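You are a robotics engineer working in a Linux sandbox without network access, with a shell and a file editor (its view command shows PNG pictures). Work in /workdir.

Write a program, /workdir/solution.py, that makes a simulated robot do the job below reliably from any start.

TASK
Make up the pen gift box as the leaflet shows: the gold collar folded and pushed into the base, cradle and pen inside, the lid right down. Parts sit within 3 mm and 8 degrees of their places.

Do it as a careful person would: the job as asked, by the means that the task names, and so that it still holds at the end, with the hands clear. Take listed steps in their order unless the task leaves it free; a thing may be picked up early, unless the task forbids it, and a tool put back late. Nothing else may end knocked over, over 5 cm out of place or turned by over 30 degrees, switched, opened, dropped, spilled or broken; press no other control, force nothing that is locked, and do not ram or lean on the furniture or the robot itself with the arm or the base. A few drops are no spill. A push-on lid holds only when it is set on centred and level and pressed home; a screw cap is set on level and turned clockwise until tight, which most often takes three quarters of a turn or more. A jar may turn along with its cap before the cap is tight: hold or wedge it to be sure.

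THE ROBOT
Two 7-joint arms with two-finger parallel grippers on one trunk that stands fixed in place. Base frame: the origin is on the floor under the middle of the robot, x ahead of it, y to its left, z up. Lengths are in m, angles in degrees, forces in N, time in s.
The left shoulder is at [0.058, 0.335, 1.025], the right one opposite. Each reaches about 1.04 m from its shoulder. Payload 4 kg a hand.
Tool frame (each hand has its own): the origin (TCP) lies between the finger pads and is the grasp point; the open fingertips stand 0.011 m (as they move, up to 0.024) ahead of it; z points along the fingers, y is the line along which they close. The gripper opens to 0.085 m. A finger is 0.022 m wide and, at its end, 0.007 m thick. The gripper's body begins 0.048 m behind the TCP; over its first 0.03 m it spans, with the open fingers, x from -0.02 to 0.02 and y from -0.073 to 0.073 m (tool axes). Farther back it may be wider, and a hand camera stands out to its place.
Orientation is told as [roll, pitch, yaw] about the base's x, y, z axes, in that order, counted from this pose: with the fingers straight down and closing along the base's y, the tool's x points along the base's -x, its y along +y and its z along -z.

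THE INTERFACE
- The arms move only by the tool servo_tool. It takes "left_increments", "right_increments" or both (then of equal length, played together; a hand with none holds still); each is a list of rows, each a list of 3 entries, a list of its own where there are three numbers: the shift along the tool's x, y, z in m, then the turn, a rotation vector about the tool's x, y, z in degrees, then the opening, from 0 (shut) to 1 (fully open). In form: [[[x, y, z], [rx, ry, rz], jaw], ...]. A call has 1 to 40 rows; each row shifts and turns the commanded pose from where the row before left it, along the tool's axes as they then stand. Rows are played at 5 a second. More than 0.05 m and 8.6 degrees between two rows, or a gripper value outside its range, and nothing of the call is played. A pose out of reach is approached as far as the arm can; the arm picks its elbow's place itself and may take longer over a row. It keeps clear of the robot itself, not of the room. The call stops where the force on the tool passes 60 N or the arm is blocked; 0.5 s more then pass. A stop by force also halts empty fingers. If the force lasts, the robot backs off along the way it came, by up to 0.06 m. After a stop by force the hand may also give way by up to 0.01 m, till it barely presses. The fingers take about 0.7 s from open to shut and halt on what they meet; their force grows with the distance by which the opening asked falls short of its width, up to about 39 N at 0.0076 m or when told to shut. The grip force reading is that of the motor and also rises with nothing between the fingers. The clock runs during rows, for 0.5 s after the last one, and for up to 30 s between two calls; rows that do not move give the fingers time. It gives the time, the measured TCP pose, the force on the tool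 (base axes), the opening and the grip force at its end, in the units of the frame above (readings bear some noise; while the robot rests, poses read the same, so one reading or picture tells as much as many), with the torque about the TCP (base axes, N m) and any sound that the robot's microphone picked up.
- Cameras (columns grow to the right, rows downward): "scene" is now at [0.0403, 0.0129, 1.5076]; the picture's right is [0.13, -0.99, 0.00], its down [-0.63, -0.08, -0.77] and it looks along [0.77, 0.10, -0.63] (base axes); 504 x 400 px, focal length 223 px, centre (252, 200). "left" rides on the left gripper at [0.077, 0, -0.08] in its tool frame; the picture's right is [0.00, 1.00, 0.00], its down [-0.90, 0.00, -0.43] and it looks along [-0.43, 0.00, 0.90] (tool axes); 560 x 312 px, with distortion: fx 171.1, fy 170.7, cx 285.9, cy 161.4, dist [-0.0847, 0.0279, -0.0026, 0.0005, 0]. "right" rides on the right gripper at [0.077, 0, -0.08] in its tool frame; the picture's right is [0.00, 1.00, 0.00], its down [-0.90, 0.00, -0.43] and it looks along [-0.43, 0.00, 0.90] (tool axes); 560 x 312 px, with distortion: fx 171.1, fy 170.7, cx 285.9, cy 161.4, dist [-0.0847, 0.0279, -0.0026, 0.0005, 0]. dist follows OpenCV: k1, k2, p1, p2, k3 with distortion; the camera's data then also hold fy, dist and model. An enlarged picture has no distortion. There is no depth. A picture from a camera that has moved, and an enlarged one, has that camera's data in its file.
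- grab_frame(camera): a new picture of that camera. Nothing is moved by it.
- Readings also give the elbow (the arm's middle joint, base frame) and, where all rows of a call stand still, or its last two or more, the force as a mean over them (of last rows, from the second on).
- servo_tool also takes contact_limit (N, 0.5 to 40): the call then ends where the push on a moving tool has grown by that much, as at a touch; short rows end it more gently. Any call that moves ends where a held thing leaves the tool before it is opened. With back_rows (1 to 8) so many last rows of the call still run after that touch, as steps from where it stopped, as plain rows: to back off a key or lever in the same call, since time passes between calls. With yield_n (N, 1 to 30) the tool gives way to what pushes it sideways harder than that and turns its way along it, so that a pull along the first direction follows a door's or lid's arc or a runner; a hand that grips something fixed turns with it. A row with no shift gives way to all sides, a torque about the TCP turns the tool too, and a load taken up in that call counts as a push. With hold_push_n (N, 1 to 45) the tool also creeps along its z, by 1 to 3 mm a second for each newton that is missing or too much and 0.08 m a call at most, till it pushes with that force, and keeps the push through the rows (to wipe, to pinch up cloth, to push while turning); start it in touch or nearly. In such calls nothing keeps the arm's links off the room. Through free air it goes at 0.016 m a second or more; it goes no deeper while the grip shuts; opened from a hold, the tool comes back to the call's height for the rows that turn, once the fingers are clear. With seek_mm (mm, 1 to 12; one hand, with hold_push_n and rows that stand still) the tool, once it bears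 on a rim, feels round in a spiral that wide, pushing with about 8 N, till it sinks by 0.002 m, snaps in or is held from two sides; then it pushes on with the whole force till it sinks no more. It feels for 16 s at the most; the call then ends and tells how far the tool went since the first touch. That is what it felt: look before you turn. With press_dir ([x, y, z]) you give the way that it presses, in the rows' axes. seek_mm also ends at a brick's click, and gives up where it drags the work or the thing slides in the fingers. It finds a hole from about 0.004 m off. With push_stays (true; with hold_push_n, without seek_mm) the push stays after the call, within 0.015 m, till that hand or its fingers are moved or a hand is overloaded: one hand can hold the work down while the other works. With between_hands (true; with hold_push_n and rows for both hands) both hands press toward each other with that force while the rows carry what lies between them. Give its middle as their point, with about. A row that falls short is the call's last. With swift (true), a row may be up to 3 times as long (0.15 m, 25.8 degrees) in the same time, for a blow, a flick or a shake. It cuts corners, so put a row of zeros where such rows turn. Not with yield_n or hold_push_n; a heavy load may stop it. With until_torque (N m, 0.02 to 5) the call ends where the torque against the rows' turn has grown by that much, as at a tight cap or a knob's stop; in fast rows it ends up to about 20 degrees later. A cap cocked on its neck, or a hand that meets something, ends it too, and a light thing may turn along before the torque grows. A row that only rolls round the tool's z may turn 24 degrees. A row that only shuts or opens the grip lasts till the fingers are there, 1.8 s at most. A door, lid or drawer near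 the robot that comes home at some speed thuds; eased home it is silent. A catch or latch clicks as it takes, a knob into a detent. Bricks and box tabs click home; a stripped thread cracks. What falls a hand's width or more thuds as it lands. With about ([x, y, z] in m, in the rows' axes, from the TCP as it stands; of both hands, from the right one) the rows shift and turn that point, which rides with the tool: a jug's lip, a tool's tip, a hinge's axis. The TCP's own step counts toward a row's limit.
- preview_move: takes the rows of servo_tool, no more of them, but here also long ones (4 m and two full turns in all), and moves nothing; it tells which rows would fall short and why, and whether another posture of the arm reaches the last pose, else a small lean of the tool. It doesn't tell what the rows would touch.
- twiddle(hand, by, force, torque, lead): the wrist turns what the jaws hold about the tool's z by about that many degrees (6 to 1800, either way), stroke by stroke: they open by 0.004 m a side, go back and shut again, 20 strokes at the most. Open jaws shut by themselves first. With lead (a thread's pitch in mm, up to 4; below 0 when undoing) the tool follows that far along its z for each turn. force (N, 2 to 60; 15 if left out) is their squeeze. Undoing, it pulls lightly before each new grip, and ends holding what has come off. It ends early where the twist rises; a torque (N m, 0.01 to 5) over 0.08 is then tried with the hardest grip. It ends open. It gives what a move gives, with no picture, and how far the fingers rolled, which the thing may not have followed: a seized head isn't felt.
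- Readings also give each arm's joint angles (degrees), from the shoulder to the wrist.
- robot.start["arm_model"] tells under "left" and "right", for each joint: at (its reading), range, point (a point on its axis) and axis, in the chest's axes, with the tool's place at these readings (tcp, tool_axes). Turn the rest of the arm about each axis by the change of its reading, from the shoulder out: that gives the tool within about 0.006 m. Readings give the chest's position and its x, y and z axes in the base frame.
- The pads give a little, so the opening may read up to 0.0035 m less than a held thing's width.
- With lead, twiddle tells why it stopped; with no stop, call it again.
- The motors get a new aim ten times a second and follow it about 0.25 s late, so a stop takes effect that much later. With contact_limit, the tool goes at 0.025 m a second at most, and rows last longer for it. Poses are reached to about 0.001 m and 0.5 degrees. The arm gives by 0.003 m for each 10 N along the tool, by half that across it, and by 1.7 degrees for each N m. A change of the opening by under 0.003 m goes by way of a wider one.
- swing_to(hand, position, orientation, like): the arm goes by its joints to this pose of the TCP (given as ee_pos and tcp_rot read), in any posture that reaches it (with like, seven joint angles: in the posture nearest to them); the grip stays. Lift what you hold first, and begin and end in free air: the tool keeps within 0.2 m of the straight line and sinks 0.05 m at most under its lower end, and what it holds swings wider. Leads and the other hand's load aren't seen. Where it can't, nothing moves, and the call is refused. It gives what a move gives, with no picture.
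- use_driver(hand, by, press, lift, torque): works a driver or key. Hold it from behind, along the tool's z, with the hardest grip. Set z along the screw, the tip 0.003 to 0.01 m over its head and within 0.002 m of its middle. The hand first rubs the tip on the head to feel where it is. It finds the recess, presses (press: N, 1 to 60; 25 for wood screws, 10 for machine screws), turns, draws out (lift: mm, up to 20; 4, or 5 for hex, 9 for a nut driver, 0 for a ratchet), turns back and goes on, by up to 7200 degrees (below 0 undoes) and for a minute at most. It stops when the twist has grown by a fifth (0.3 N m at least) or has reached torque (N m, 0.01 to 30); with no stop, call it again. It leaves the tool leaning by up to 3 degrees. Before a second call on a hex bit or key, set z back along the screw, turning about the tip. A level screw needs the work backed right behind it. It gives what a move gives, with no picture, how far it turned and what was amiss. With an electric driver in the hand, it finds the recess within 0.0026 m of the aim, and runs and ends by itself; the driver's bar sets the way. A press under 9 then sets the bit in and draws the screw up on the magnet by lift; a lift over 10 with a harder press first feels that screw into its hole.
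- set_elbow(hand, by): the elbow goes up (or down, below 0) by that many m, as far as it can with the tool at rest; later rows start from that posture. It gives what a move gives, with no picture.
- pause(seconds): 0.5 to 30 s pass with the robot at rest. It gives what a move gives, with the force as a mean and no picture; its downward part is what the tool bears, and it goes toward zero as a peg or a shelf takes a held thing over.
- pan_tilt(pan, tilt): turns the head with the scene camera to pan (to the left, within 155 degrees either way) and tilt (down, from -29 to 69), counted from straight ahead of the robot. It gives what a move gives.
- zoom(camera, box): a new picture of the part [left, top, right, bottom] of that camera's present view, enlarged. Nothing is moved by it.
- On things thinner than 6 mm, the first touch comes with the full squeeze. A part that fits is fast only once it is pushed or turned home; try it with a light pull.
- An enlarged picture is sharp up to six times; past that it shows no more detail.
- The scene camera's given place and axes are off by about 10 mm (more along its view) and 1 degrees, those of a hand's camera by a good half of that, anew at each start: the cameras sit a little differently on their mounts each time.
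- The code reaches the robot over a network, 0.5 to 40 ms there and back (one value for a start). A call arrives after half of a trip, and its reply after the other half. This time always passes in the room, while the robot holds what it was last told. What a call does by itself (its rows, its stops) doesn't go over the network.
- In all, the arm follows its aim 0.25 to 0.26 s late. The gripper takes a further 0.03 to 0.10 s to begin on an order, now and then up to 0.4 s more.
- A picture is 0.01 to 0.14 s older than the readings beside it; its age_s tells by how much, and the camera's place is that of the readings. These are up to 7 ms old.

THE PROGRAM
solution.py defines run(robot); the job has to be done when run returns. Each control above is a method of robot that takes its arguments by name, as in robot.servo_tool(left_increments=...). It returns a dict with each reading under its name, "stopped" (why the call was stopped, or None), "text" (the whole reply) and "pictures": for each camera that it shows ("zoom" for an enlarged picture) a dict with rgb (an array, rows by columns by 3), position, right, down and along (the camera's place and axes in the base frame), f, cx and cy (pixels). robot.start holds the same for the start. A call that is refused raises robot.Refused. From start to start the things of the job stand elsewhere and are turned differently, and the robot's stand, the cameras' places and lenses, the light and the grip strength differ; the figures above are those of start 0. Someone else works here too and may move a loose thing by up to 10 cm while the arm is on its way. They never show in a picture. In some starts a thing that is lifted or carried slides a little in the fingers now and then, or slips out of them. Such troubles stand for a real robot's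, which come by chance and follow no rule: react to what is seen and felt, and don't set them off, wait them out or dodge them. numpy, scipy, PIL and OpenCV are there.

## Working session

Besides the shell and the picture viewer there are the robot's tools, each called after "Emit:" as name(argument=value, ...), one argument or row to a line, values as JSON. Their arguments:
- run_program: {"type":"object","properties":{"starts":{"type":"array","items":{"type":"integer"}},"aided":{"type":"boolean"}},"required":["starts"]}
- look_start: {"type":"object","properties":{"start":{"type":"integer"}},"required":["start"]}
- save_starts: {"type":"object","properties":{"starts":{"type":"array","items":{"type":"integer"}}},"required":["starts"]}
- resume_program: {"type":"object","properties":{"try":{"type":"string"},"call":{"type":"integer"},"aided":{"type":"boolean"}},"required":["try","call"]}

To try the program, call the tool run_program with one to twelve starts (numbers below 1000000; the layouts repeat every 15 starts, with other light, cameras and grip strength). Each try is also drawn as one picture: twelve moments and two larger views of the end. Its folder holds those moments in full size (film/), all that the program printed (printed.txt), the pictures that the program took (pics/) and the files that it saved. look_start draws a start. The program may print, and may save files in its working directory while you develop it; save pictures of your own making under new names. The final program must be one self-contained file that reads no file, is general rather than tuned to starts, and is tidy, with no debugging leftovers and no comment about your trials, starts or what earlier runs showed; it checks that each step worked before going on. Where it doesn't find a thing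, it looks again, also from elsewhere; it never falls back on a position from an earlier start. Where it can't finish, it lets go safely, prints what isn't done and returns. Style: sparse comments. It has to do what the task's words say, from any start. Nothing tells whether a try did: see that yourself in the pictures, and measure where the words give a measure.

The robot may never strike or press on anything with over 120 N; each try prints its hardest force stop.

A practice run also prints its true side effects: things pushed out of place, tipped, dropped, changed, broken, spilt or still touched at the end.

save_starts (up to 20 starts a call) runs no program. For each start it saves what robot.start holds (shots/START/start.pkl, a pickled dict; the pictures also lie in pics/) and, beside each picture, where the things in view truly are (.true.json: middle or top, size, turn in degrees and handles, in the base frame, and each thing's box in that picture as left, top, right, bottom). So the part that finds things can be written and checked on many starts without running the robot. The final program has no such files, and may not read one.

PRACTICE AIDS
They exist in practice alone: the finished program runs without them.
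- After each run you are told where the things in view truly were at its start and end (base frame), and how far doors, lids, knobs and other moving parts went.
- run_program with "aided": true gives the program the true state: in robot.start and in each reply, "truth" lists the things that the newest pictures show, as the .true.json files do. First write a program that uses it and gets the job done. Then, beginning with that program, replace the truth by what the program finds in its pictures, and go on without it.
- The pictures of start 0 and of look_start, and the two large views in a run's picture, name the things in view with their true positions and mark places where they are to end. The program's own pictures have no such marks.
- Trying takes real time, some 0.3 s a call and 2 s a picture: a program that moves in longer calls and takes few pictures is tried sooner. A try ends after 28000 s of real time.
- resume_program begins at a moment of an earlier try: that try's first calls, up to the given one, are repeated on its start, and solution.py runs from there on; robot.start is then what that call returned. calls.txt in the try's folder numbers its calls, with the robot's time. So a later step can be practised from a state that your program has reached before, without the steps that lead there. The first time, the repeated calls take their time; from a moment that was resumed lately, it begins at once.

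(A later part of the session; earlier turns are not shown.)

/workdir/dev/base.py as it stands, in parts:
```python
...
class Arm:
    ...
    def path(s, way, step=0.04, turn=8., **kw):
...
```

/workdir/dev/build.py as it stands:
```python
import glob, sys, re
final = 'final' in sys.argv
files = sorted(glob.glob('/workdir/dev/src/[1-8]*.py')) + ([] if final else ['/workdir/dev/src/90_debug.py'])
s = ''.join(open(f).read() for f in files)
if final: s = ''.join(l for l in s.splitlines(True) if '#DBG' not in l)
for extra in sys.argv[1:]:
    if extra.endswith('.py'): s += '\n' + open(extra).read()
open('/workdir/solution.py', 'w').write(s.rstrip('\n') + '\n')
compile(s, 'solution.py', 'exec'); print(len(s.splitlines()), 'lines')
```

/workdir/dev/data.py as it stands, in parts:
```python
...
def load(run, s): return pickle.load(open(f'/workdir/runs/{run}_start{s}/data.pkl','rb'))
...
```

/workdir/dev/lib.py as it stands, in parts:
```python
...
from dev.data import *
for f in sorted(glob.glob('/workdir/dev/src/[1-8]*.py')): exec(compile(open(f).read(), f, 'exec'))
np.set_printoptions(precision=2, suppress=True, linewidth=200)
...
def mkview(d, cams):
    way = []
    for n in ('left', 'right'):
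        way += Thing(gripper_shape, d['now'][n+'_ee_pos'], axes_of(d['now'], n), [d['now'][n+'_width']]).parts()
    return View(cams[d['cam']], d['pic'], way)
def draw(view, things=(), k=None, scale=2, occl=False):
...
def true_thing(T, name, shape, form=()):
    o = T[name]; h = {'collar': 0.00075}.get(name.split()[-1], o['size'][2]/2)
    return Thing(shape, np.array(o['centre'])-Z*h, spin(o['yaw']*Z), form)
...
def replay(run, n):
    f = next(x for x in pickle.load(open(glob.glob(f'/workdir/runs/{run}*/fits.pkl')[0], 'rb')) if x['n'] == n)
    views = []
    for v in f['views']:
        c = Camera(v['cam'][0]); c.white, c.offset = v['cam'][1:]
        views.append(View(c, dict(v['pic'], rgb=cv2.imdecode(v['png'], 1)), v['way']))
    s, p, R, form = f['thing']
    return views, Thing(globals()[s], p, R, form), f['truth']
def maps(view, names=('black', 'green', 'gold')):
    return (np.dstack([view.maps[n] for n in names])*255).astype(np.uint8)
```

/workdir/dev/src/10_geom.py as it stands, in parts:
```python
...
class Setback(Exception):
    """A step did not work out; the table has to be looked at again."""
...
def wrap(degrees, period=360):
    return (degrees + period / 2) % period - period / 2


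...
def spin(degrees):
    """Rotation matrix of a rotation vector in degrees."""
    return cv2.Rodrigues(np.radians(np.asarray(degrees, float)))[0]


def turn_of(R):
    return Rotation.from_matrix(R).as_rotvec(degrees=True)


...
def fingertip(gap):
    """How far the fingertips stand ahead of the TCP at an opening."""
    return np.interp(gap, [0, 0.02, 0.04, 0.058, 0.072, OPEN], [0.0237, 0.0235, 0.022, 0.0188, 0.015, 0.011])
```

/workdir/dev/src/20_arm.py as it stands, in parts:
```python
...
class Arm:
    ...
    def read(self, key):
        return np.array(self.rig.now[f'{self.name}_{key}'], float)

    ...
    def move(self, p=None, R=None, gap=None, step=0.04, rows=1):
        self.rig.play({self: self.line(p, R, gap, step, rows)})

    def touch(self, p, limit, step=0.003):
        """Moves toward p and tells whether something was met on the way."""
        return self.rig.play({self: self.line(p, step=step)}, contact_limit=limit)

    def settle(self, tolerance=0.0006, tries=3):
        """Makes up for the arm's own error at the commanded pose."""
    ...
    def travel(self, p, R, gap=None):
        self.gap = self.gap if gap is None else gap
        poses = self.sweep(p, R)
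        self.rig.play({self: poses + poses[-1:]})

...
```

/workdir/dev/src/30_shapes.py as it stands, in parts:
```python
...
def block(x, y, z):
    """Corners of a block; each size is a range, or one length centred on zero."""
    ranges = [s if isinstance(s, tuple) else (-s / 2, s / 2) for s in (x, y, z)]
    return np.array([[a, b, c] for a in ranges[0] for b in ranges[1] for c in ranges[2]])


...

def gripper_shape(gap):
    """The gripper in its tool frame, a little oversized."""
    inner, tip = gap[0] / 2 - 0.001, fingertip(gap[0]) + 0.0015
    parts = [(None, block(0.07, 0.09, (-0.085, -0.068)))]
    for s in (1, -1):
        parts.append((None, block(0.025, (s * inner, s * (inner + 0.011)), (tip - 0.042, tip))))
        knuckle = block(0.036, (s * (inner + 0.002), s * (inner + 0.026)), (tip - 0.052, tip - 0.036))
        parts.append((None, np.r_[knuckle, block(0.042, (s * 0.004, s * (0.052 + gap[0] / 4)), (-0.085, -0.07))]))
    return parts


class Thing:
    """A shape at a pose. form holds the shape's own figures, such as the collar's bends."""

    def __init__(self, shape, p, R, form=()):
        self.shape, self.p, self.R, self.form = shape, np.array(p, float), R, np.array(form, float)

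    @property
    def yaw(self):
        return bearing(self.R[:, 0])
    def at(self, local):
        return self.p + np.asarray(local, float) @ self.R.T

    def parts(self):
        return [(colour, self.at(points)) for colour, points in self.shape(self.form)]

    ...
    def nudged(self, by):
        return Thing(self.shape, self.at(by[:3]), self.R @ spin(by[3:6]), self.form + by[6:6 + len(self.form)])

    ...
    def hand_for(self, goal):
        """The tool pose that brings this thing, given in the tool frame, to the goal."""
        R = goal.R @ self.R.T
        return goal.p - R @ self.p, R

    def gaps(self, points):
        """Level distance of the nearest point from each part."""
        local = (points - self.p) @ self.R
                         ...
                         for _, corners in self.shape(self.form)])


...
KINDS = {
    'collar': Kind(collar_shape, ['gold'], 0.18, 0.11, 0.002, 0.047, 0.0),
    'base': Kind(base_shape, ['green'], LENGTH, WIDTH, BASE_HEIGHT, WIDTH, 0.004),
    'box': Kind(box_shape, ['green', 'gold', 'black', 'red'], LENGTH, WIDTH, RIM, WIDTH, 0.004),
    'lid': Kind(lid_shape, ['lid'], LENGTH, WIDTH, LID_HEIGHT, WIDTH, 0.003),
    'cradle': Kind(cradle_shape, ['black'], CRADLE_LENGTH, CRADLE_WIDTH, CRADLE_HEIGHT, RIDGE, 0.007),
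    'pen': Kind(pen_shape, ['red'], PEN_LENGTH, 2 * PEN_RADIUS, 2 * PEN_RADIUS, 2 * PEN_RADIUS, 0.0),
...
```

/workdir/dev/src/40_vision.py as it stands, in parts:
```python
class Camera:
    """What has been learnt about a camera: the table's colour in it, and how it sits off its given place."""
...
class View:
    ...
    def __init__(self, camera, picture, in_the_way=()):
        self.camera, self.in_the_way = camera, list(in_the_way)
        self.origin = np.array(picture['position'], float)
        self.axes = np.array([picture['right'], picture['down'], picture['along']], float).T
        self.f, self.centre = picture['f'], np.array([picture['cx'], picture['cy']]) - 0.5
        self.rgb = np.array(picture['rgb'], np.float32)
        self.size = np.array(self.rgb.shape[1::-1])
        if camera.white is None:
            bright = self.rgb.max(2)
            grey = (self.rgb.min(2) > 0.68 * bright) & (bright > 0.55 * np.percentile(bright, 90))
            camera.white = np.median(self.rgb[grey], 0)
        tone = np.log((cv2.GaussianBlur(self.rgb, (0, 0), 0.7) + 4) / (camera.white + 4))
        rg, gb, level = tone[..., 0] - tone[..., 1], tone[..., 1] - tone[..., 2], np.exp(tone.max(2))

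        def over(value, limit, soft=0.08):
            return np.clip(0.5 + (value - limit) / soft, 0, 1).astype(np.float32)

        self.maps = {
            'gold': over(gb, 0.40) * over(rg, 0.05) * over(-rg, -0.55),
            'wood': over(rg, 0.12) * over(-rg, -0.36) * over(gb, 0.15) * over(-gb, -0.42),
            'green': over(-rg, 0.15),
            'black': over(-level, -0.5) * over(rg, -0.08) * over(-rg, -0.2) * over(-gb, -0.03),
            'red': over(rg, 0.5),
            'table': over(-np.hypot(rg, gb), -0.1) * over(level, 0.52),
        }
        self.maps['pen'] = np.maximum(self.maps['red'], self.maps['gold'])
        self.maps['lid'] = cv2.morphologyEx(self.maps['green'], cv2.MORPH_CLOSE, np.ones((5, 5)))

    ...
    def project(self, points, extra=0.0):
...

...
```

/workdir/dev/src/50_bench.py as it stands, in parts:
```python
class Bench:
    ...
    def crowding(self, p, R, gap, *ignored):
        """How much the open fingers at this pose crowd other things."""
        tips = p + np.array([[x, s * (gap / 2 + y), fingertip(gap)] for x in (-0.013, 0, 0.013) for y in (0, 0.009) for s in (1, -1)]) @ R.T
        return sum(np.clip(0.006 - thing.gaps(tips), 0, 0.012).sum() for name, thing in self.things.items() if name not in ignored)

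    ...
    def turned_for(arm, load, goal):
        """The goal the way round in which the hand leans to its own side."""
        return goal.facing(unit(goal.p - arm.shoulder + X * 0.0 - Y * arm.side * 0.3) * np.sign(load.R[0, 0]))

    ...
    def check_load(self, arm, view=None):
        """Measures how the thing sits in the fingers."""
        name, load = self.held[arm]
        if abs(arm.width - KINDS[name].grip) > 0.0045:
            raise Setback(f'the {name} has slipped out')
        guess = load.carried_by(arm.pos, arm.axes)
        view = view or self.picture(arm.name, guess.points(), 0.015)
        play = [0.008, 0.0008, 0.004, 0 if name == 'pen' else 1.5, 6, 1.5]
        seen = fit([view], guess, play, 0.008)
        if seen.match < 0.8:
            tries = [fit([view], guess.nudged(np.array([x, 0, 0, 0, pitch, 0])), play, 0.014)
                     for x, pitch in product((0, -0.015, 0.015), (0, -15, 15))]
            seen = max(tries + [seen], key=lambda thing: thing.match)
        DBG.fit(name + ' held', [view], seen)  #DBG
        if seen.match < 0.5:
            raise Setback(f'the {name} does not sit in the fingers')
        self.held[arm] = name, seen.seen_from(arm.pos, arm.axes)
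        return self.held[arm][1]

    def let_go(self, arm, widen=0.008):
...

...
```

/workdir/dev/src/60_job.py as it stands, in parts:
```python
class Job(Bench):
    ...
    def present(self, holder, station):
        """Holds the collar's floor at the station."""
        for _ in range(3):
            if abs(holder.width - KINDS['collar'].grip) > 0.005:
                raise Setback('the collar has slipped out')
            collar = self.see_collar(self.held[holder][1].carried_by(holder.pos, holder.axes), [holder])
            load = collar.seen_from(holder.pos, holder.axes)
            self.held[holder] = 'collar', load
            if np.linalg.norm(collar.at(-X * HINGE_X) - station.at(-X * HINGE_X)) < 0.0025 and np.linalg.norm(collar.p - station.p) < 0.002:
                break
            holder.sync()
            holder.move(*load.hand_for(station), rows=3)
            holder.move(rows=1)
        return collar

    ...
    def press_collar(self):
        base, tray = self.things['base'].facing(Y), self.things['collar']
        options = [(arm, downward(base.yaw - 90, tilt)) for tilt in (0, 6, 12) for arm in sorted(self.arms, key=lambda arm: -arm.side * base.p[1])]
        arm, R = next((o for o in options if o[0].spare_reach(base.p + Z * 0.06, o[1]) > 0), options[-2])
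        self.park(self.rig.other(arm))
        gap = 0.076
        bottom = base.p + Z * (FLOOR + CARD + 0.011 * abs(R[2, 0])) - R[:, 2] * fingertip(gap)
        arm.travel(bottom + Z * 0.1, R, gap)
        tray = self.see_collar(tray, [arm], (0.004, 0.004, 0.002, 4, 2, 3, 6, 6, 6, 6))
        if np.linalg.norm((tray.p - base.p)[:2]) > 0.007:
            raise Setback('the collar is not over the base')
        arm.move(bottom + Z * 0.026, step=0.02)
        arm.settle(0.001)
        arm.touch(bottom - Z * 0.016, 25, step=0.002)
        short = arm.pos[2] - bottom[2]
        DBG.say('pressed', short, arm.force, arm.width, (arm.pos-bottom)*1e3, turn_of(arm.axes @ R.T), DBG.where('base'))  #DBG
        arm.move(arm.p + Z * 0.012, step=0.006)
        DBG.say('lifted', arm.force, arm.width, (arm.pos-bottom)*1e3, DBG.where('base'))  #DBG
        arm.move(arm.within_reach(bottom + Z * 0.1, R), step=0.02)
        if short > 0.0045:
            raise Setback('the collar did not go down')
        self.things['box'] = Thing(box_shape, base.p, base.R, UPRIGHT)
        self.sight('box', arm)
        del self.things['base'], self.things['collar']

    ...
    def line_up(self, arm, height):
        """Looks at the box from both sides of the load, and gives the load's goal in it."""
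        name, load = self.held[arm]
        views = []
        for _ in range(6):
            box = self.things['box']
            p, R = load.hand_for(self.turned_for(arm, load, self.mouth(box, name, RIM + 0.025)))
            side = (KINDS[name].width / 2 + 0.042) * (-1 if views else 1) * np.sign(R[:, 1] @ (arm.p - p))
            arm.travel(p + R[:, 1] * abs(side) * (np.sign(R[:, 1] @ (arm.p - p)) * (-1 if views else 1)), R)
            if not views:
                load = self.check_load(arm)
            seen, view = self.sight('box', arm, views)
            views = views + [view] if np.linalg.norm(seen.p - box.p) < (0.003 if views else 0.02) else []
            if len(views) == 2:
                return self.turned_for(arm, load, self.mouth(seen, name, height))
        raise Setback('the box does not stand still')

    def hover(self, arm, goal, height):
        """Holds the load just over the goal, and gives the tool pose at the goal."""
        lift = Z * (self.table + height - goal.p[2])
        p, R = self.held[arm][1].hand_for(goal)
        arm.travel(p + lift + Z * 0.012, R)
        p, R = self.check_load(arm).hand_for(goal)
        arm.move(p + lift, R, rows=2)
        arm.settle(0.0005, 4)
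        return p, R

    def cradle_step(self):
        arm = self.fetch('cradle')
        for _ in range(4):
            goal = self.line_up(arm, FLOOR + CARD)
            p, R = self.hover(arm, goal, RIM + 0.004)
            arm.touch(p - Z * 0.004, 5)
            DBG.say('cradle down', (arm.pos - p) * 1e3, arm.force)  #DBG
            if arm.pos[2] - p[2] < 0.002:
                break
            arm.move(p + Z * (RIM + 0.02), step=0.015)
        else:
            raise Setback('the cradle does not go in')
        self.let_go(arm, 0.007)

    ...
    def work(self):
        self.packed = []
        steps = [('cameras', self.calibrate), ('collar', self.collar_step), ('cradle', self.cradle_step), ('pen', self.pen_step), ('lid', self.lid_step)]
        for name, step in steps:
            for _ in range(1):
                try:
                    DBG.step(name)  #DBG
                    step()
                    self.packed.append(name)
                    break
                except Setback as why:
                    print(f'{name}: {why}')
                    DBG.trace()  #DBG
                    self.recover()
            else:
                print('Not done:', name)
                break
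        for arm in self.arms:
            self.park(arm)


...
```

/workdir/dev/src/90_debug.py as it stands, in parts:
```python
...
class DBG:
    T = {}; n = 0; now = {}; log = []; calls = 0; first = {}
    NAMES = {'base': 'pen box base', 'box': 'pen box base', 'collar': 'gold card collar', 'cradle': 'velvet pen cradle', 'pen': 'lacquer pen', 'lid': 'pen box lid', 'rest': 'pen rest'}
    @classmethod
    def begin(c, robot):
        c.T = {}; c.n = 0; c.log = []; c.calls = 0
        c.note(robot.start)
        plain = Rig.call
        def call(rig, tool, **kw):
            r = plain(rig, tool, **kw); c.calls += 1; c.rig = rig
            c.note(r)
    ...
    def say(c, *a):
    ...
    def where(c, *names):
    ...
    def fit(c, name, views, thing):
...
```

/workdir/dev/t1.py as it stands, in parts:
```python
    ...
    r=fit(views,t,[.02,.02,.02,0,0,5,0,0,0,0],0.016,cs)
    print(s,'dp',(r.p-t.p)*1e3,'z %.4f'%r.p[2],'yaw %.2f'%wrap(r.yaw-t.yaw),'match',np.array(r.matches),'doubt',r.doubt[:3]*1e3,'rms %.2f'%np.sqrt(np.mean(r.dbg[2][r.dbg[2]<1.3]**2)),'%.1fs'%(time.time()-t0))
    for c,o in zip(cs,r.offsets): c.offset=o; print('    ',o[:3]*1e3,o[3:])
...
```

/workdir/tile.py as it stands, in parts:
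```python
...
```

```bash
cd /workdir && cat > /tmp/t.py <<'E'
import sys; sys.path.insert(0,'/workdir')
from dev.lib import *
def stats(v, m):
    tone=np.log((cv2.GaussianBlur(v.rgb,(0,0),0.7)+4)/(v.camera.white+4)); lv=np.exp(tone.max(2)); rg=tone[...,0]-tone[...,1]; gb=tone[...,1]-tone[...,2]
    return 'lv %s rg %s gb %s'%tuple(np.percentile(a[m],[2,50,98]) for a in (lv,rg,gb))
for s in (0,2,3,5,6,7,9,12):
    D=load('012',s); cams={n:Camera(n) for n in ('scene','left','right')}
    for d in D:
        if d['tag']=='scene': continue
        v=mkview(d,cams)
        if d['tag'] in('cradle','scenez'):
            t=true_thing(d['truth'],'velvet pen cradle',cradle_shape); t=fit([v],t,[.01,.01,.01,0,0,3],0.02)
            m=np.zeros(v.rgb.shape[:2],np.uint8)
            for _,p in t.parts(): cv2.fillConvexPoly(m,cv2.convexHull(v.project(p).round().astype(np.int32)),1)
            for _,p in v.in_the_way: cv2.fillConvexPoly(m,cv2.convexHull(np.clip(v.project(p),-3e3,3e3).round().astype(np.int32)),0)
            ins=cv2.erode(m,np.ones((5,5)))>0
            print(s,d['tag'],'%.2f'%t.match,stats(v,ins), 'white', v.camera.white)
(v,),t,T=replay('018',38)
m=np.zeros(v.rgb.shape[:2],bool); m[120:150,305:309]=1; print('gap',stats(v,m))
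m[:]=0; m[152:168,190:225]=1; print('shadow',stats(v,m))
m[:]=0; m[50:150,230:300]=1; print('cradle',stats(v,m))
E
python3 /tmp/t.py
```

```text
0 scenez 1.00 lv [0.2 0.3 0.4] rg [0.02 0.04 0.06] gb [-0.1  -0.07 -0.04] white [174. 171. 155.]
0 cradle 0.98 lv [0.25 0.37 0.45] rg [0.02 0.04 0.05] gb [-0.1  -0.07 -0.05] white [165. 162. 148.]
0 cradle 0.97 lv [0.15 0.35 0.45] rg [0.01 0.03 0.06] gb [-0.1  -0.07 -0.05] white [165. 162. 148.]
2 scenez 0.93 lv [0.2  0.35 0.41] rg [0.02 0.04 0.06] gb [-0.1  -0.08 -0.05] white [202. 200. 176.]
2 cradle 0.92 lv [0.13 0.31 0.42] rg [-0.    0.04  0.06] gb [-0.1  -0.07 -0.02] white [163. 161. 144.]
2 cradle 0.98 lv [0.19 0.33 0.41] rg [0.02 0.04 0.06] gb [-0.1  -0.07 -0.05] white [163. 161. 144.]
3 scenez 0.93 lv [0.21 0.33 0.41] rg [-0.02  0.01  0.04] gb [-0.12 -0.09 -0.06] white [164. 181. 176.]
3 cradle 0.99 lv [0.17 0.29 0.35] rg [0.02 0.04 0.07] gb [-0.1  -0.07 -0.04] white [194. 184. 161.]
3 cradle 0.99 lv [0.15 0.29 0.37] rg [0.02 0.04 0.07] gb [-0.1  -0.08 -0.05] white [194. 184. 161.]
5 scenez 0.96 lv [0.21 0.35 0.4 ] rg [-0.03  0.02  0.04] gb [-0.13 -0.1  -0.07] white [146. 163. 156.]
5 cradle 0.87 lv [0.11 0.27 0.38] rg [-0.07  0.01  0.04] gb [-0.12 -0.08 -0.03] white [121. 135. 131.]
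5 cradle 0.98 lv [0.22 0.34 0.4 ] rg [-0.02  0.02  0.04] gb [-0.12 -0.09 -0.06] white [121. 135. 131.]
6 scenez 0.93 lv [0.21 0.34 0.42] rg [0.03 0.04 0.07] gb [-0.11 -0.08 -0.01] white [151. 149. 132.]
6 cradle 0.99 lv [0.21 0.34 0.41] rg [0.   0.03 0.06] gb [-0.11 -0.08 -0.04] white [132. 136. 125.]
6 cradle 0.96 lv [0.24 0.4  0.48] rg [0.01 0.03 0.05] gb [-0.1  -0.08 -0.05] white [132. 136. 125.]
7 scenez 0.84 lv [0.23 0.35 0.41] rg [-0.    0.03  0.05] gb [-0.11 -0.08 -0.04] white [169. 182. 162.]
7 cradle 0.89 lv [0.1  0.26 0.35] rg [0.   0.03 0.05] gb [-0.11 -0.07 -0.02] white [205. 210. 188.]
7 cradle 0.99 lv [0.2  0.28 0.34] rg [0.01 0.04 0.05] gb [-0.11 -0.08 -0.05] white [205. 210. 188.]
9 scenez 0.84 lv [0.25 0.35 0.42] rg [0.03 0.05 0.07] gb [-0.09 -0.07 -0.03] white [168. 155. 132.]
9 cradle 0.97 lv [0.09 0.29 0.4 ] rg [-0.01  0.04  0.07] gb [-0.11 -0.08 -0.02] white [153. 152. 136.]
9 cradle 0.99 lv [0.17 0.29 0.38] rg [0.01 0.04 0.06] gb [-0.11 -0.08 -0.05] white [153. 152. 136.]
12 scenez 0.92 lv [0.19 0.32 0.41] rg [0.03 0.04 0.06] gb [-0.08 -0.06 -0.02] white [217. 218. 190.]
12 cradle 0.97 lv [0.18 0.32 0.4 ] rg [0.01 0.03 0.05] gb [-0.1  -0.07 -0.03] white [181. 187. 168.]
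12 cradle 0.94 lv [0.14 0.26 0.36] rg [0.   0.03 0.05] gb [-0.1  -0.06 -0.03] white [181. 187. 168.]
gap lv [0.23 0.25 0.33] rg [-0.24 -0.14  0.  ] gb [-0.01  0.08  0.15]
shadow lv [0.26 0.37 0.52] rg [-0.05 -0.02 -0.01] gb [0.   0.02 0.05]
cradle lv [0.11 0.22 0.32] rg [-0.01  0.03  0.06] gb [-0.11 -0.08 -0.03]
```

```bash
cd /workdir && python3 - <<'E'
p='dev/src/40_vision.py'; s=open(p).read()
s=s.replace("'black': over(-level, -0.5) * over(rg, -0.08) * over(-rg, -0.2) * over(-gb, -0.03),","'black': over(-level, -0.55) * over(rg - gb, 0.04, 0.06) * over(-rg, -0.2),")
open(p,'w').write(s)
p='dev/src/30_shapes.py'; s=open(p).read()
a=s.index("def gripper_shape"); b=s.index("class Thing")
s=s[:a]+'''def gripper_shape(gap):
    """The gripper in its tool frame, a little oversized."""
    inner, tip = gap[0] / 2 - 0.001, fingertip(gap[0]) + 0.0015
    parts = [(None, block(0.07, 0.09, (-0.085, -0.068))), (None, block(0.04, 0.05, (-0.07, -0.047)))]
    for s in (1, -1):
        parts.append((None, block(0.025, (s * inner, s * (inner + 0.0095)), (tip - 0.042, tip))))
        parts.append((None, block(0.02, (s * inner, s * (inner + 0.016)), (tip - 0.044, tip - 0.006))))
        knuckle = np.r_[block(0.032, (s * inner, s * (inner + 0.017)), (tip - 0.05, tip - 0.039)),
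                        block(0.032, (s * inner, s * (inner + 0.033)), (tip - 0.056, tip - 0.046))]
        parts.append((None, np.r_[knuckle, block(0.042, (s * 0.008, s * (0.068 + gap[0] / 12)), (-0.085, -0.075))]))
    return parts


'''+s[b:]
open(p,'w').write(s)
E
cat > /tmp/t.py <<'E'
import sys; sys.path.insert(0,'/workdir')
from dev.lib import *
rng=np.random.default_rng(0)
for n in (38,44,45,48):
    (v,),t,T=replay('018',n)
    o=T['velvet pen cradle']; print(n,o['centre'],o['yaw'],o['tilt'])
    for k in range(4):
        g=Thing(cradle_shape,np.array(o['centre'])-Z*0.011,spin((t.yaw+wrap(o['yaw']-t.yaw,180))*Z)).nudged(rng.normal(size=6)*[.003,.0003,.002,0,3,0.2])
        f=fit([v],g,[0.008, 0.0006, 0.004, 0.7, 6, 0.7],0.008)
        print('   ',(f.at([0,0,.011])-o['centre'])*1e3,'yaw %.2f'%wrap(f.yaw-o['yaw'],180),np.degrees(f.R[2,:2]),'m %.2f'%f.match, f.doubt*[1e3,1e3,1e3,1,1,1])
E
python3 /tmp/t.py
```

```text
38 [0.639, -0.094, 0.811] 90.0 1
    [-0.69 -0.73 -0.09] yaw -0.07 [-0.46  0.06] m 0.69 [0.38 0.29 0.75 0.66 0.81 0.33]
    [-0.33 -1.16 -0.85] yaw -0.01 [-1.3   0.04] m 0.59 [0.39 0.37 0.92 0.67 1.01 0.41]
    [-0.61 -0.84 -0.48] yaw 0.01 [-0.81  0.08] m 0.63 [0.4  0.3  0.78 0.64 0.86 0.32]
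    [-0.34 -1.15 -0.83] yaw 0.01 [-1.29  0.03] m 0.59 [0.39 0.36 0.92 0.67 1.01 0.4 ]
44 [0.578, -0.088, 0.801] 91.0 3
    [-0.71 -0.86  0.19] yaw -0.12 [-2.89  0.09] m 0.80 [0.26 0.21 0.51 0.66 0.55 0.27]
    [-0.73 -0.81  0.2 ] yaw -0.11 [-2.89  0.08] m 0.81 [0.28 0.22 0.51 0.66 0.55 0.27]
    [-0.75 -0.8   0.27] yaw -0.07 [-2.81  0.04] m 0.80 [0.27 0.21 0.51 0.66 0.55 0.27]
    [-0.72 -0.86  0.15] yaw -0.06 [-3.    0.08] m 0.82 [0.28 0.21 0.52 0.66 0.56 0.26]
45 [0.641, -0.085, 0.813] 90.0 3
    [-0.04 -0.38  0.57] yaw 0.16 [-2.93 -0.  ] m 0.75 [0.35 0.35 0.55 0.69 0.6  0.37]
    [-0.17  0.03  0.51] yaw 0.27 [-2.66  0.01] m 0.81 [0.44 0.31 0.51 0.68 0.62 0.34]
    [-0.37 -0.15  0.55] yaw 0.44 [-2.77  0.07] m 0.78 [0.43 0.3  0.52 0.68 0.6  0.32]
    [-0.02 -0.38  0.62] yaw 0.15 [-2.9 -0. ] m 0.74 [0.34 0.35 0.56 0.69 0.59 0.37]
48 [0.576, -0.09, 0.806] 90.0 0
    [-0.48 -0.4  -0.16] yaw 0.02 [-0.08  0.04] m 0.90 [0.39 0.2  0.46 0.65 0.55 0.23]
    [-0.24 -0.43 -0.14] yaw -0.23 [-0.08  0.07] m 0.89 [0.37 0.26 0.47 0.67 0.55 0.3 ]
    [-0.44 -0.41 -0.19] yaw 0.00 [-0.1   0.05] m 0.89 [0.38 0.2  0.46 0.65 0.55 0.24]
    [-0.37 -0.49 -0.21] yaw -0.07 [-0.17  0.07] m 0.90 [0.37 0.23 0.46 0.66 0.55 0.26]
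```

```bash
cd /workdir && cat > /tmp/t.py <<'E'
import sys; sys.path.insert(0,'/workdir')
from dev.lib import *
ims=[]
for n in (38,48):
    (v,),t,T=replay('018',n)
    o=T['velvet pen cradle']
    g=Thing(cradle_shape,np.array(o['centre'])-Z*0.011,spin((t.yaw+wrap(o['yaw']-t.yaw,180))*Z))
    f=fit([v],g,[0.008, 0.0006, 0.004, 0.7, 6, 0.7],0.008)
    v.rgb0=v.rgb
    im=draw(v,[f],scale=3)
    im=(255*(im/255)**0.6).astype(np.uint8)
    ims.append(im[:,600:1050,::-1])
ims.append(cv2.resize(maps(v),None,fx=3,fy=3)[:,600:1050])
cv2.imwrite('/tmp/a.png',np.hstack(ims))
E
python3 /tmp/t.py
```

```text
(no output)
```

View /tmp/a.png

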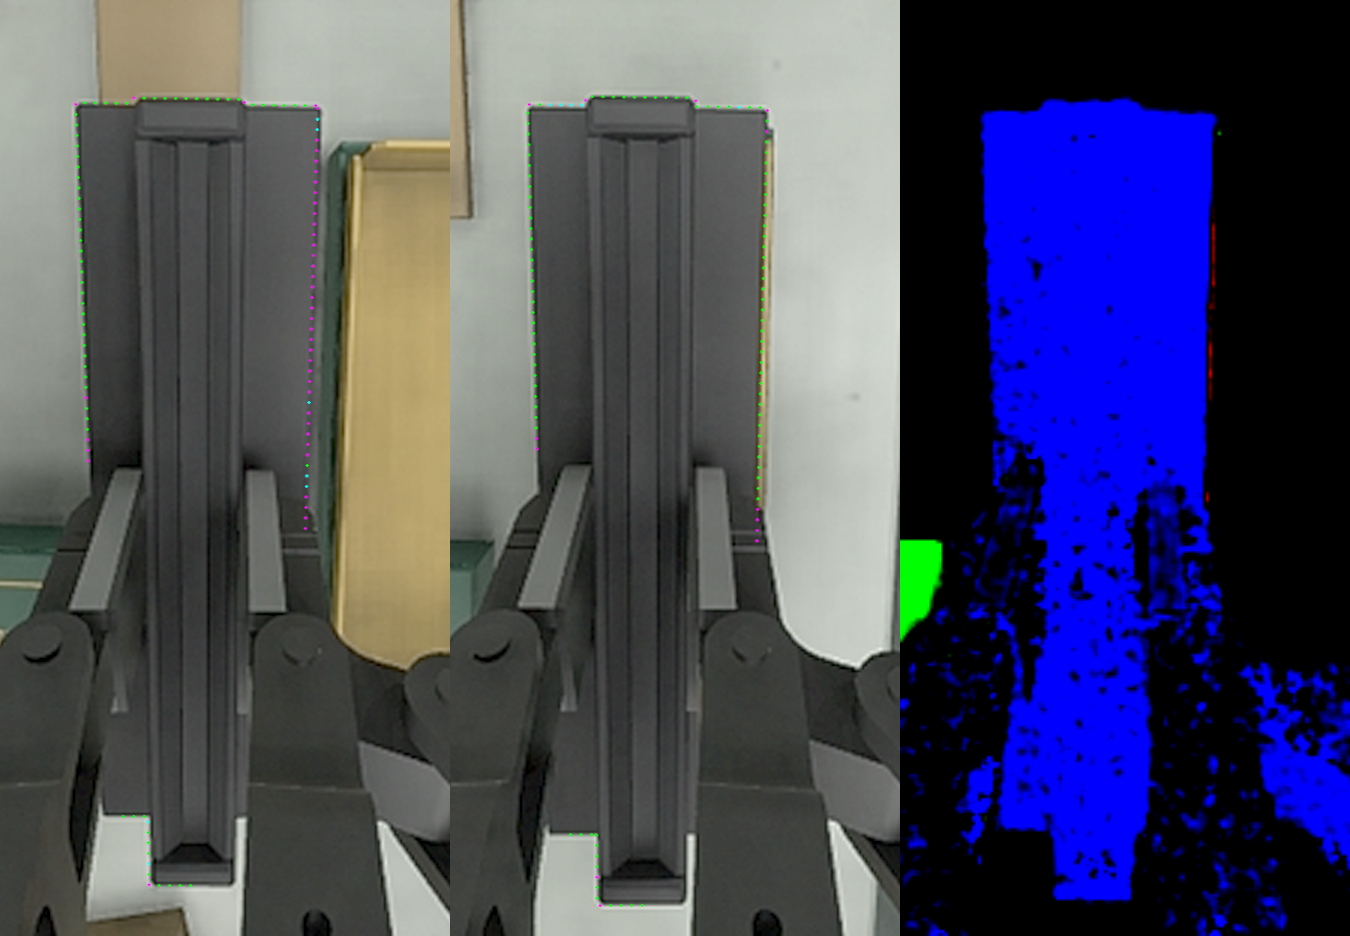

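```bash
cd /workdir && python3 tile.py /tmp/a.png 2 1 runs/018_start1/fit0{30_0,47_0,47_1,29_0}.jpg
```

```text
(no output)
```

View /tmp/a.png

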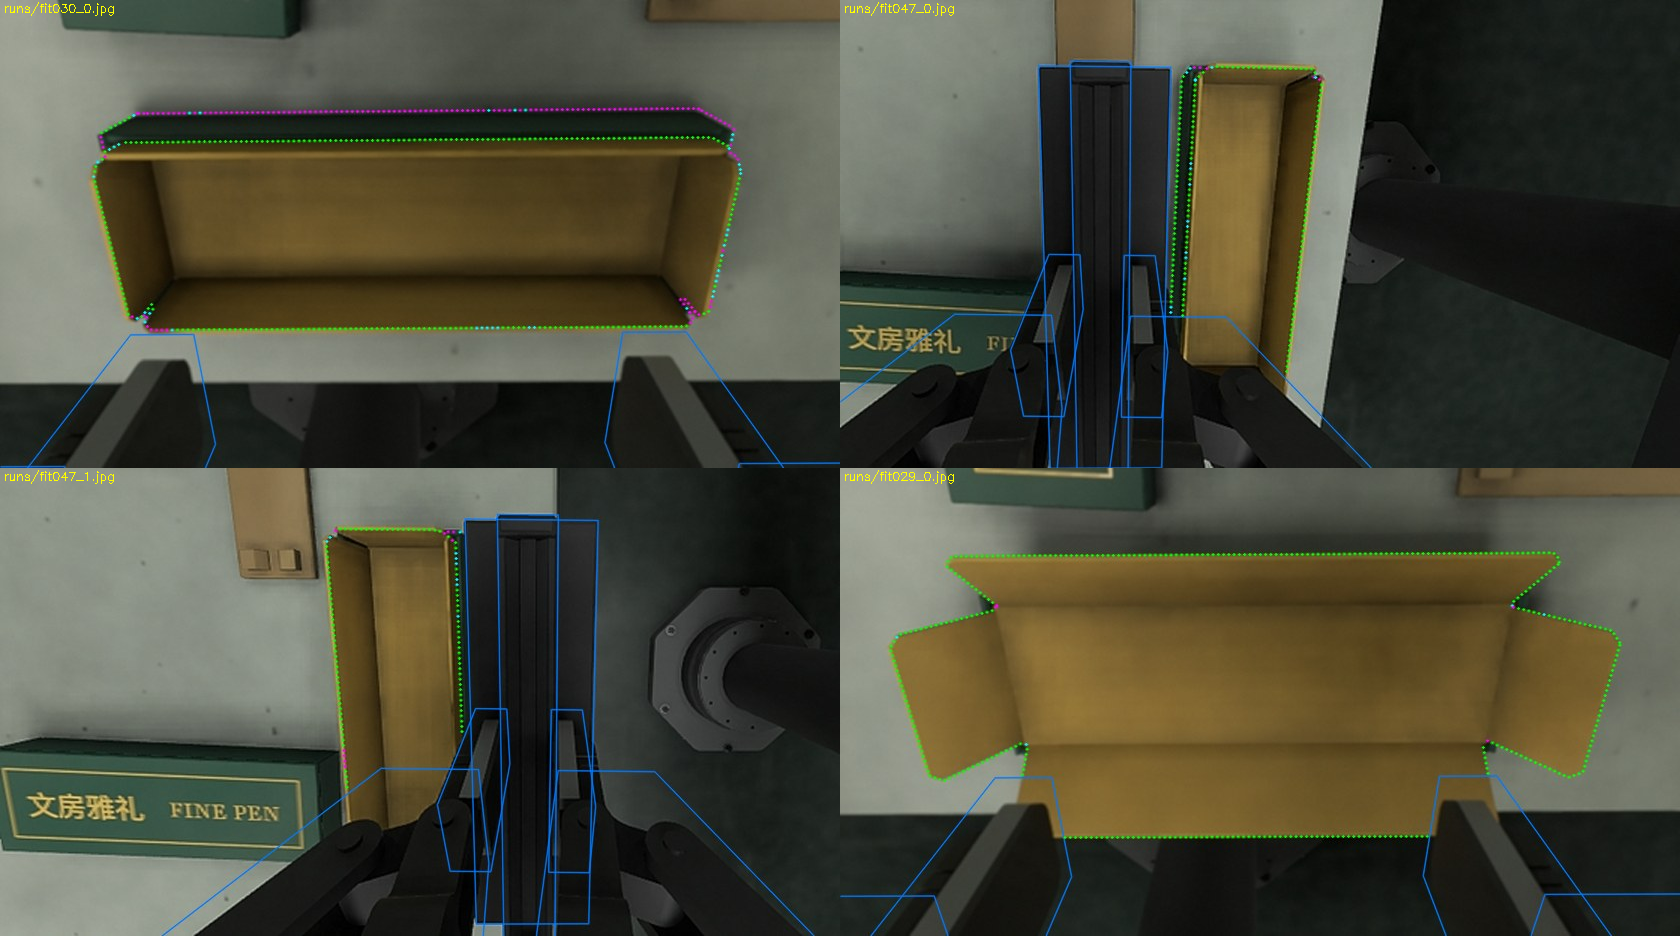

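```bash
cd /workdir && python3 - <<'E'
p='dev/src/60_job.py'; s=open(p).read()
s=s.replace('''        p, R = self.check_load(arm).hand_for(goal)
        arm.move(p + lift, R, rows=2)
        arm.settle(0.0005, 4)
''','''        for _ in range(3):
            before = p, R
            p, R = self.check_load(arm).hand_for(goal)
            if np.linalg.norm(p - before[0]) < 0.0015 and np.linalg.norm(turn_of(R @ before[1].T)) < 1.2:
                break
            arm.move(p + lift + Z * 0.012, R, rows=2)
        arm.move(p + lift, R, rows=2)
        arm.settle(0.0005, 4)
''')
s=s.replace("""            raise Setback('the cradle does not go in')
        self.let_go(arm, 0.007)""","""            raise Setback('the cradle does not go in')
        self.let_go(arm, 0.0033)""")
s=s.replace("self.let_go(arm, 0.007)","self.let_go(arm, 0.005)")
s=s.replace("arm.touch(bottom - Z * 0.016, 25, step=0.002)","arm.touch(bottom - Z * 0.016, 20, step=0.002)")
s=s.replace("""            side = (KINDS[name].width / 2 + 0.042) * (-1 if views else 1) * np.sign(R[:, 1] @ (arm.p - p))
            arm.travel(p + R[:, 1] * abs(side) * (np.sign(R[:, 1] @ (arm.p - p)) * (-1 if views else 1)), R)
""","""            side = np.sign(R[:, 1] @ (arm.p - p)) * (-1 if views else 1)
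            arm.travel(p + R[:, 1] * side * (KINDS[name].width / 2 + 0.042), R)
""")
s=s.replace("""                    self.packed.append(name)
""","""                    self.packed.append(name)
                    DBG.say('DONE', name, DBG.where('base', 'collar', 'cradle', 'pen', 'lid'))  #DBG
""")
open(p,'w').write(s)
p='dev/src/50_bench.py'; s=open(p).read()
s=s.replace("play = [0.008, 0.0008, 0.004, 0 if name == 'pen' else 1.5, 6, 1.5]","play = [0.008, 0.0006, 0.004, 0 if name == 'pen' else 0.8, 6, 0.8]")
s=s.replace("for y in (0, 0.009) for s","for y in (0, 0.007, 0.014) for s").replace("np.clip(0.006 - thing.gaps(tips)","np.clip(0.004 - thing.gaps(tips)")
s=s.replace(" + X * 0.0 - Y"," - Y")
open(p,'w').write(s)
p='dev/src/30_shapes.py'; s=open(p).read()
s=s.replace("RIDGE, 0.007)","RIDGE, 0.008)")
open(p,'w').write(s)
E
python3 dev/build.py
cat > dev/sum.py <<'E'
import sys, glob, re
pat = sys.argv[2] if len(sys.argv) > 2 else 'SETBACK|MOVED|STOP|NOTE|DONE lid'
for d in sorted(glob.glob(f'/workdir/runs/{sys.argv[1]}*'), key=lambda d: (d.split('_start')[0], int(d.split('start')[1]))):
    print('--', d.split('/')[-1])
    try: L = [l for l in open(d+'/log.txt') if re.search(pat, l)]
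    except OSError: continue
    for l in L[:int(sys.argv[3]) if len(sys.argv) > 3 else 12]: print('  ', l.rstrip()[:200])
E
```

```text
1382 lines
```

Emit:
run_program(
  starts=[1,0,2,3],
  aided=true,
)

```text
start 1: the program ran to its end; ended at 383 s after 275 calls; force stops 0; side effects: none; picture: runs/021_start1/film.png
truly, at the start (base frame, m): pen box base middle [0.817, 0.106, 0.752], turned 122.0 degrees; gold card collar middle [0.658, 0.16, 0.753], turned -80.0 degrees; velvet pen cradle middle [0.771, 0.315, 0.751], turned -175.0 degrees; lacquer pen middle [0.764, -0.237, 0.746], turned -12.0 degrees; pen box lid middle [0.715, -0.032, 0.75], turned 177.0 degrees; pen rest middle [0.65, -0.2, 0.745], turned -90.0 degrees; gold card collar left wall middle [0.641, 0.258, 0.753], turned to -0.0 degrees (shut 90.0, open 0.0); gold card collar front wall middle [0.617, 0.153, 0.753], turned to -0.0 degrees (shut 90.0, open 0.0); gold card collar back wall middle [0.699, 0.168, 0.753], turned to -0.0 degrees (shut 90.0, open 0.0); gold card collar right wall middle [0.675, 0.063, 0.753], turned to -0.0 degrees (shut 90.0, open 0.0)
truly, at the end (base frame, m): pen box base middle [0.579, -0.088, 0.752], turned 90.0 degrees; gold card collar middle [0.579, -0.088, 0.744], turned -90.0 degrees; velvet pen cradle middle [0.579, -0.087, 0.755], turned 90.0 degrees; lacquer pen middle [0.579, -0.09, 0.768], turned 90.0 degrees; pen box lid middle [0.579, -0.088, 0.774], turned 90.0 degrees; gold card collar right wall middle [0.578, -0.171, 0.76], turned to 88.7 degrees (shut 90.0, open 0.0); pen rest middle [0.65, -0.2, 0.745], turned -90.0 degrees
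truly, parts that move: gold card collar left wall turns from 90 (shut) to 0 (open) degrees: -0 at the start, -3.7 to 97 on the way, 89.4 at the end; gold card collar front wall turns from 90 (shut) to 0 (open) degrees: -0 at the start, -0 to 90.4 on the way, 89.9 at the end; gold card collar back wall turns from 90 (shut) to 0 (open) degrees: -0 at the start, -0 to 88.2 on the way, 88.1 at the end; gold card collar right wall turns from 90 (shut) to 0 (open) degrees: -0 at the start, -4.5 to 89.9 on the way, 88.7 at the end

start 0: the program ran to its end; ended at 389 s after 281 calls; force stops 0; side effects: none; picture: runs/021_start0/film.png
truly, at the start (base frame, m): pen box base middle [0.802, 0.118, 0.752], turned 177.0 degrees; gold card collar middle [0.627, 0.102, 0.753], turned -102.0 degrees; velvet pen cradle middle [0.744, 0.383, 0.751], turned 143.0 degrees; lacquer pen middle [0.565, -0.086, 0.746], turned 129.0 degrees; pen box lid middle [0.849, -0.25, 0.75], turned 36.0 degrees; gold card collar front wall middle [0.586, 0.111, 0.753], turned to -0.0 degrees (shut 90.0, open 0.0); gold card collar left wall middle [0.648, 0.198, 0.753], turned to -0.0 degrees (shut 90.0, open 0.0); gold card collar back wall middle [0.668, 0.093, 0.753], turned to -0.0 degrees (shut 90.0, open 0.0); gold card collar right wall middle [0.605, 0.006, 0.753], turned to -0.0 degrees (shut 90.0, open 0.0); pen rest middle [0.65, -0.2, 0.745], turned -90.0 degrees
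truly, at the end (base frame, m): pen box base middle [0.565, -0.242, 0.752], turned 92.0 degrees; gold card collar middle [0.565, -0.242, 0.744], turned -88.0 degrees; velvet pen cradle middle [0.565, -0.242, 0.755], turned 91.0 degrees; lacquer pen middle [0.565, -0.243, 0.767], turned 91.0 degrees; pen box lid middle [0.565, -0.243, 0.774], turned 92.0 degrees; gold card collar right wall middle [0.568, -0.325, 0.76], turned to 87.0 degrees (shut 90.0, open 0.0); gold card collar front wall middle [0.54, -0.243, 0.76], turned to 88.9 degrees (shut 90.0, open 0.0); gold card collar back wall middle [0.591, -0.241, 0.76], turned to 89.1 degrees (shut 90.0, open 0.0); gold card collar left wall middle [0.563, -0.16, 0.76], turned to 91.7 degrees (shut 90.0, open 0.0); pen rest middle [0.65, -0.2, 0.745], turned -90.0 degrees
truly, parts that move: gold card collar front wall turns from 90 (shut) to 0 (open) degrees: -0 at the start, -0 to 89.1 on the way, 88.9 at the end; gold card collar left wall turns from 90 (shut) to 0 (open) degrees: -0 at the start, -5 to 91.8 on the way, 91.7 at the end; gold card collar back wall turns from 90 (shut) to 0 (open) degrees: -0 at the start, -0.3 to 89.1 on the way, 89.1 at the end; gold card collar right wall turns from 90 (shut) to 0 (open) degrees: -0 at the start, -3.9 to 100.3 on the way, 87 at the end

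start 2: the program ran to its end; ended at 329 s after 234 calls; force stops 0; side effects: none; picture: runs/021_start2/film.png
truly, at the start (base frame, m): pen box base middle [0.856, 0.149, 0.752], turned 171.0 degrees; gold card collar middle [0.664, 0.11, 0.753], turned -88.0 degrees; velvet pen cradle middle [0.762, 0.315, 0.751], turned -126.0 degrees; lacquer pen middle [0.657, -0.12, 0.746], turned -118.0 degrees; pen box lid middle [0.848, -0.008, 0.75], turned 45.0 degrees; gold card collar left wall middle [0.661, 0.209, 0.753], turned to -0.0 degrees (shut 90.0, open 0.0); gold card collar front wall middle [0.623, 0.109, 0.753], turned to -0.0 degrees (shut 90.0, open 0.0); gold card collar back wall middle [0.706, 0.112, 0.753], turned to -0.0 degrees (shut 90.0, open 0.0); gold card collar right wall middle [0.668, 0.012, 0.753], turned to -0.0 degrees (shut 90.0, open 0.0); pen rest middle [0.7, -0.15, 0.745], turned -90.0 degrees
truly, at the end (base frame, m): pen box base middle [0.611, -0.086, 0.752], turned 73.0 degrees; gold card collar middle [0.611, -0.086, 0.744], turned -107.0 degrees; velvet pen cradle middle [0.61, -0.085, 0.755], turned 73.0 degrees; lacquer pen middle [0.626, -0.093, 0.753], turned -105.0 degrees; pen box lid middle [0.848, -0.008, 0.75], turned 45.0 degrees; gold card collar right wall middle [0.586, -0.165, 0.76], turned to 88.0 degrees (shut 90.0, open 0.0)
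truly, parts that move: gold card collar left wall turns from 90 (shut) to 0 (open) degrees: -0 at the start, -3.7 to 96.5 on the way, 88.7 at the end; gold card collar front wall turns from 90 (shut) to 0 (open) degrees: -0 at the start, -0 to 88 on the way, 88 at the end; gold card collar back wall turns from 90 (shut) to 0 (open) degrees: -0 at the start, -0.4 to 89 on the way, 87.9 at the end; gold card collar right wall turns from 90 (shut) to 0 (open) degrees: -0 at the start, -4.7 to 88 on the way, 88 at the end
pen: stopped in row 3 (right hand): the held thing left the tool; the commanded pose is now the measured one
Not done: pen

start 3: the program ran to its end; ended at 336 s after 257 calls; force stops 0; side effects: none; picture: runs/021_start3/film.png
truly, at the start (base frame, m): pen box base middle [0.832, 0.013, 0.752], turned 120.0 degrees; gold card collar middle [0.684, -0.04, 0.753], turned -106.0 degrees; velvet pen cradle middle [0.768, 0.297, 0.751], turned 122.0 degrees; lacquer pen middle [0.568, -0.2, 0.751], turned -85.0 degrees; pen box lid middle [0.787, -0.297, 0.75], turned 130.0 degrees; pen rest middle [0.568, -0.2, 0.745], turned -85.0 degrees; gold card collar right wall middle [0.656, -0.135, 0.753], turned to -0.0 degrees (shut 90.0, open 0.0); gold card collar front wall middle [0.644, -0.028, 0.753], turned to -0.0 degrees (shut 90.0, open 0.0); gold card collar left wall middle [0.711, 0.055, 0.753], turned to -0.0 degrees (shut 90.0, open 0.0); gold card collar back wall middle [0.724, -0.052, 0.753], turned to -0.0 degrees (shut 90.0, open 0.0)
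truly, at the end (base frame, m): pen box base middle [0.586, 0.08, 0.752], turned 90.0 degrees; gold card collar middle [0.585, 0.08, 0.744], turned -90.0 degrees; velvet pen cradle middle [0.585, 0.08, 0.769], turned 90.0 degrees; lacquer pen middle [0.568, -0.2, 0.751], turned -85.0 degrees; pen box lid middle [0.787, -0.297, 0.75], turned 130.0 degrees; pen rest middle [0.568, -0.2, 0.745], turned -85.0 degrees; gold card collar left wall middle [0.585, 0.163, 0.76], turned to 88.0 degrees (shut 90.0, open 0.0)
truly, parts that move: gold card collar right wall turns from 90 (shut) to 0 (open) degrees: -0 at the start, -4.8 to 101 on the way, 88.6 at the end; gold card collar front wall turns from 90 (shut) to 0 (open) degrees: -0 at the start, -0 to 89.9 on the way, 89.6 at the end; gold card collar left wall turns from 90 (shut) to 0 (open) degrees: -0 at the start, -4.6 to 88 on the way, 88 at the end; gold card collar back wall turns from 90 (shut) to 0 (open) degrees: -0 at the start, -0.4 to 86.7 on the way, 86.2 at the end
cradle: the cradle does not go in
Not done: cradle
```

```bash
cd /workdir && python3 dev/sum.py 021
```

```text
-- 021_start0
   [70 112s] MOVED lacquer pen [0.565, -0.086, 0.746] -> [0.61, -0.068, 0.746] yaw 80.0 tilt 77 hand 0.10
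   [128 190s] NOTE right hand out of reach, approached as far as the arm can row 1
   [280 386s] DONE lid base[0.565, -0.242, 0.752] y92.0 t0 collar[0.565, -0.242, 0.744] y-88.0 t0 cradle[0.565, -0.242, 0.755] y91.0 t0 pen[0.565, -0.243, 0.767] y91.0 t79 lid[0.565, -0.243, 0.774] y92.0
-- 021_start1
   [121 176s] NOTE left hand out of reach, approached as far as the arm can row 1
   [273 378s] DONE lid base[0.579, -0.088, 0.752] y90.0 t0 collar[0.579, -0.088, 0.744] y-90.0 t0 cradle[0.579, -0.087, 0.755] y90.0 t0 pen[0.579, -0.09, 0.768] y90.0 t2 lid[0.579, -0.088, 0.774] y90.0 t
-- 021_start2
   [118 172s] NOTE left hand out of reach, approached as far as the arm can row 1
   [229 320s] STOP stopped in row 3 (right hand): the held thing left the tool; the commanded pose is now the measured one
   [229 320s] SETBACK stopped in row 3 (right hand): the held thing left the tool; the commanded pose is now the measured one at work:1288 > pen_step:1244 > line_up:1204 > travel:204 > play:258
-- 021_start3
   [129 184s] NOTE right hand out of reach, approached as far as the arm can row 1
   [252 327s] SETBACK the cradle does not go in at work:1288 > cradle_step:1239
```

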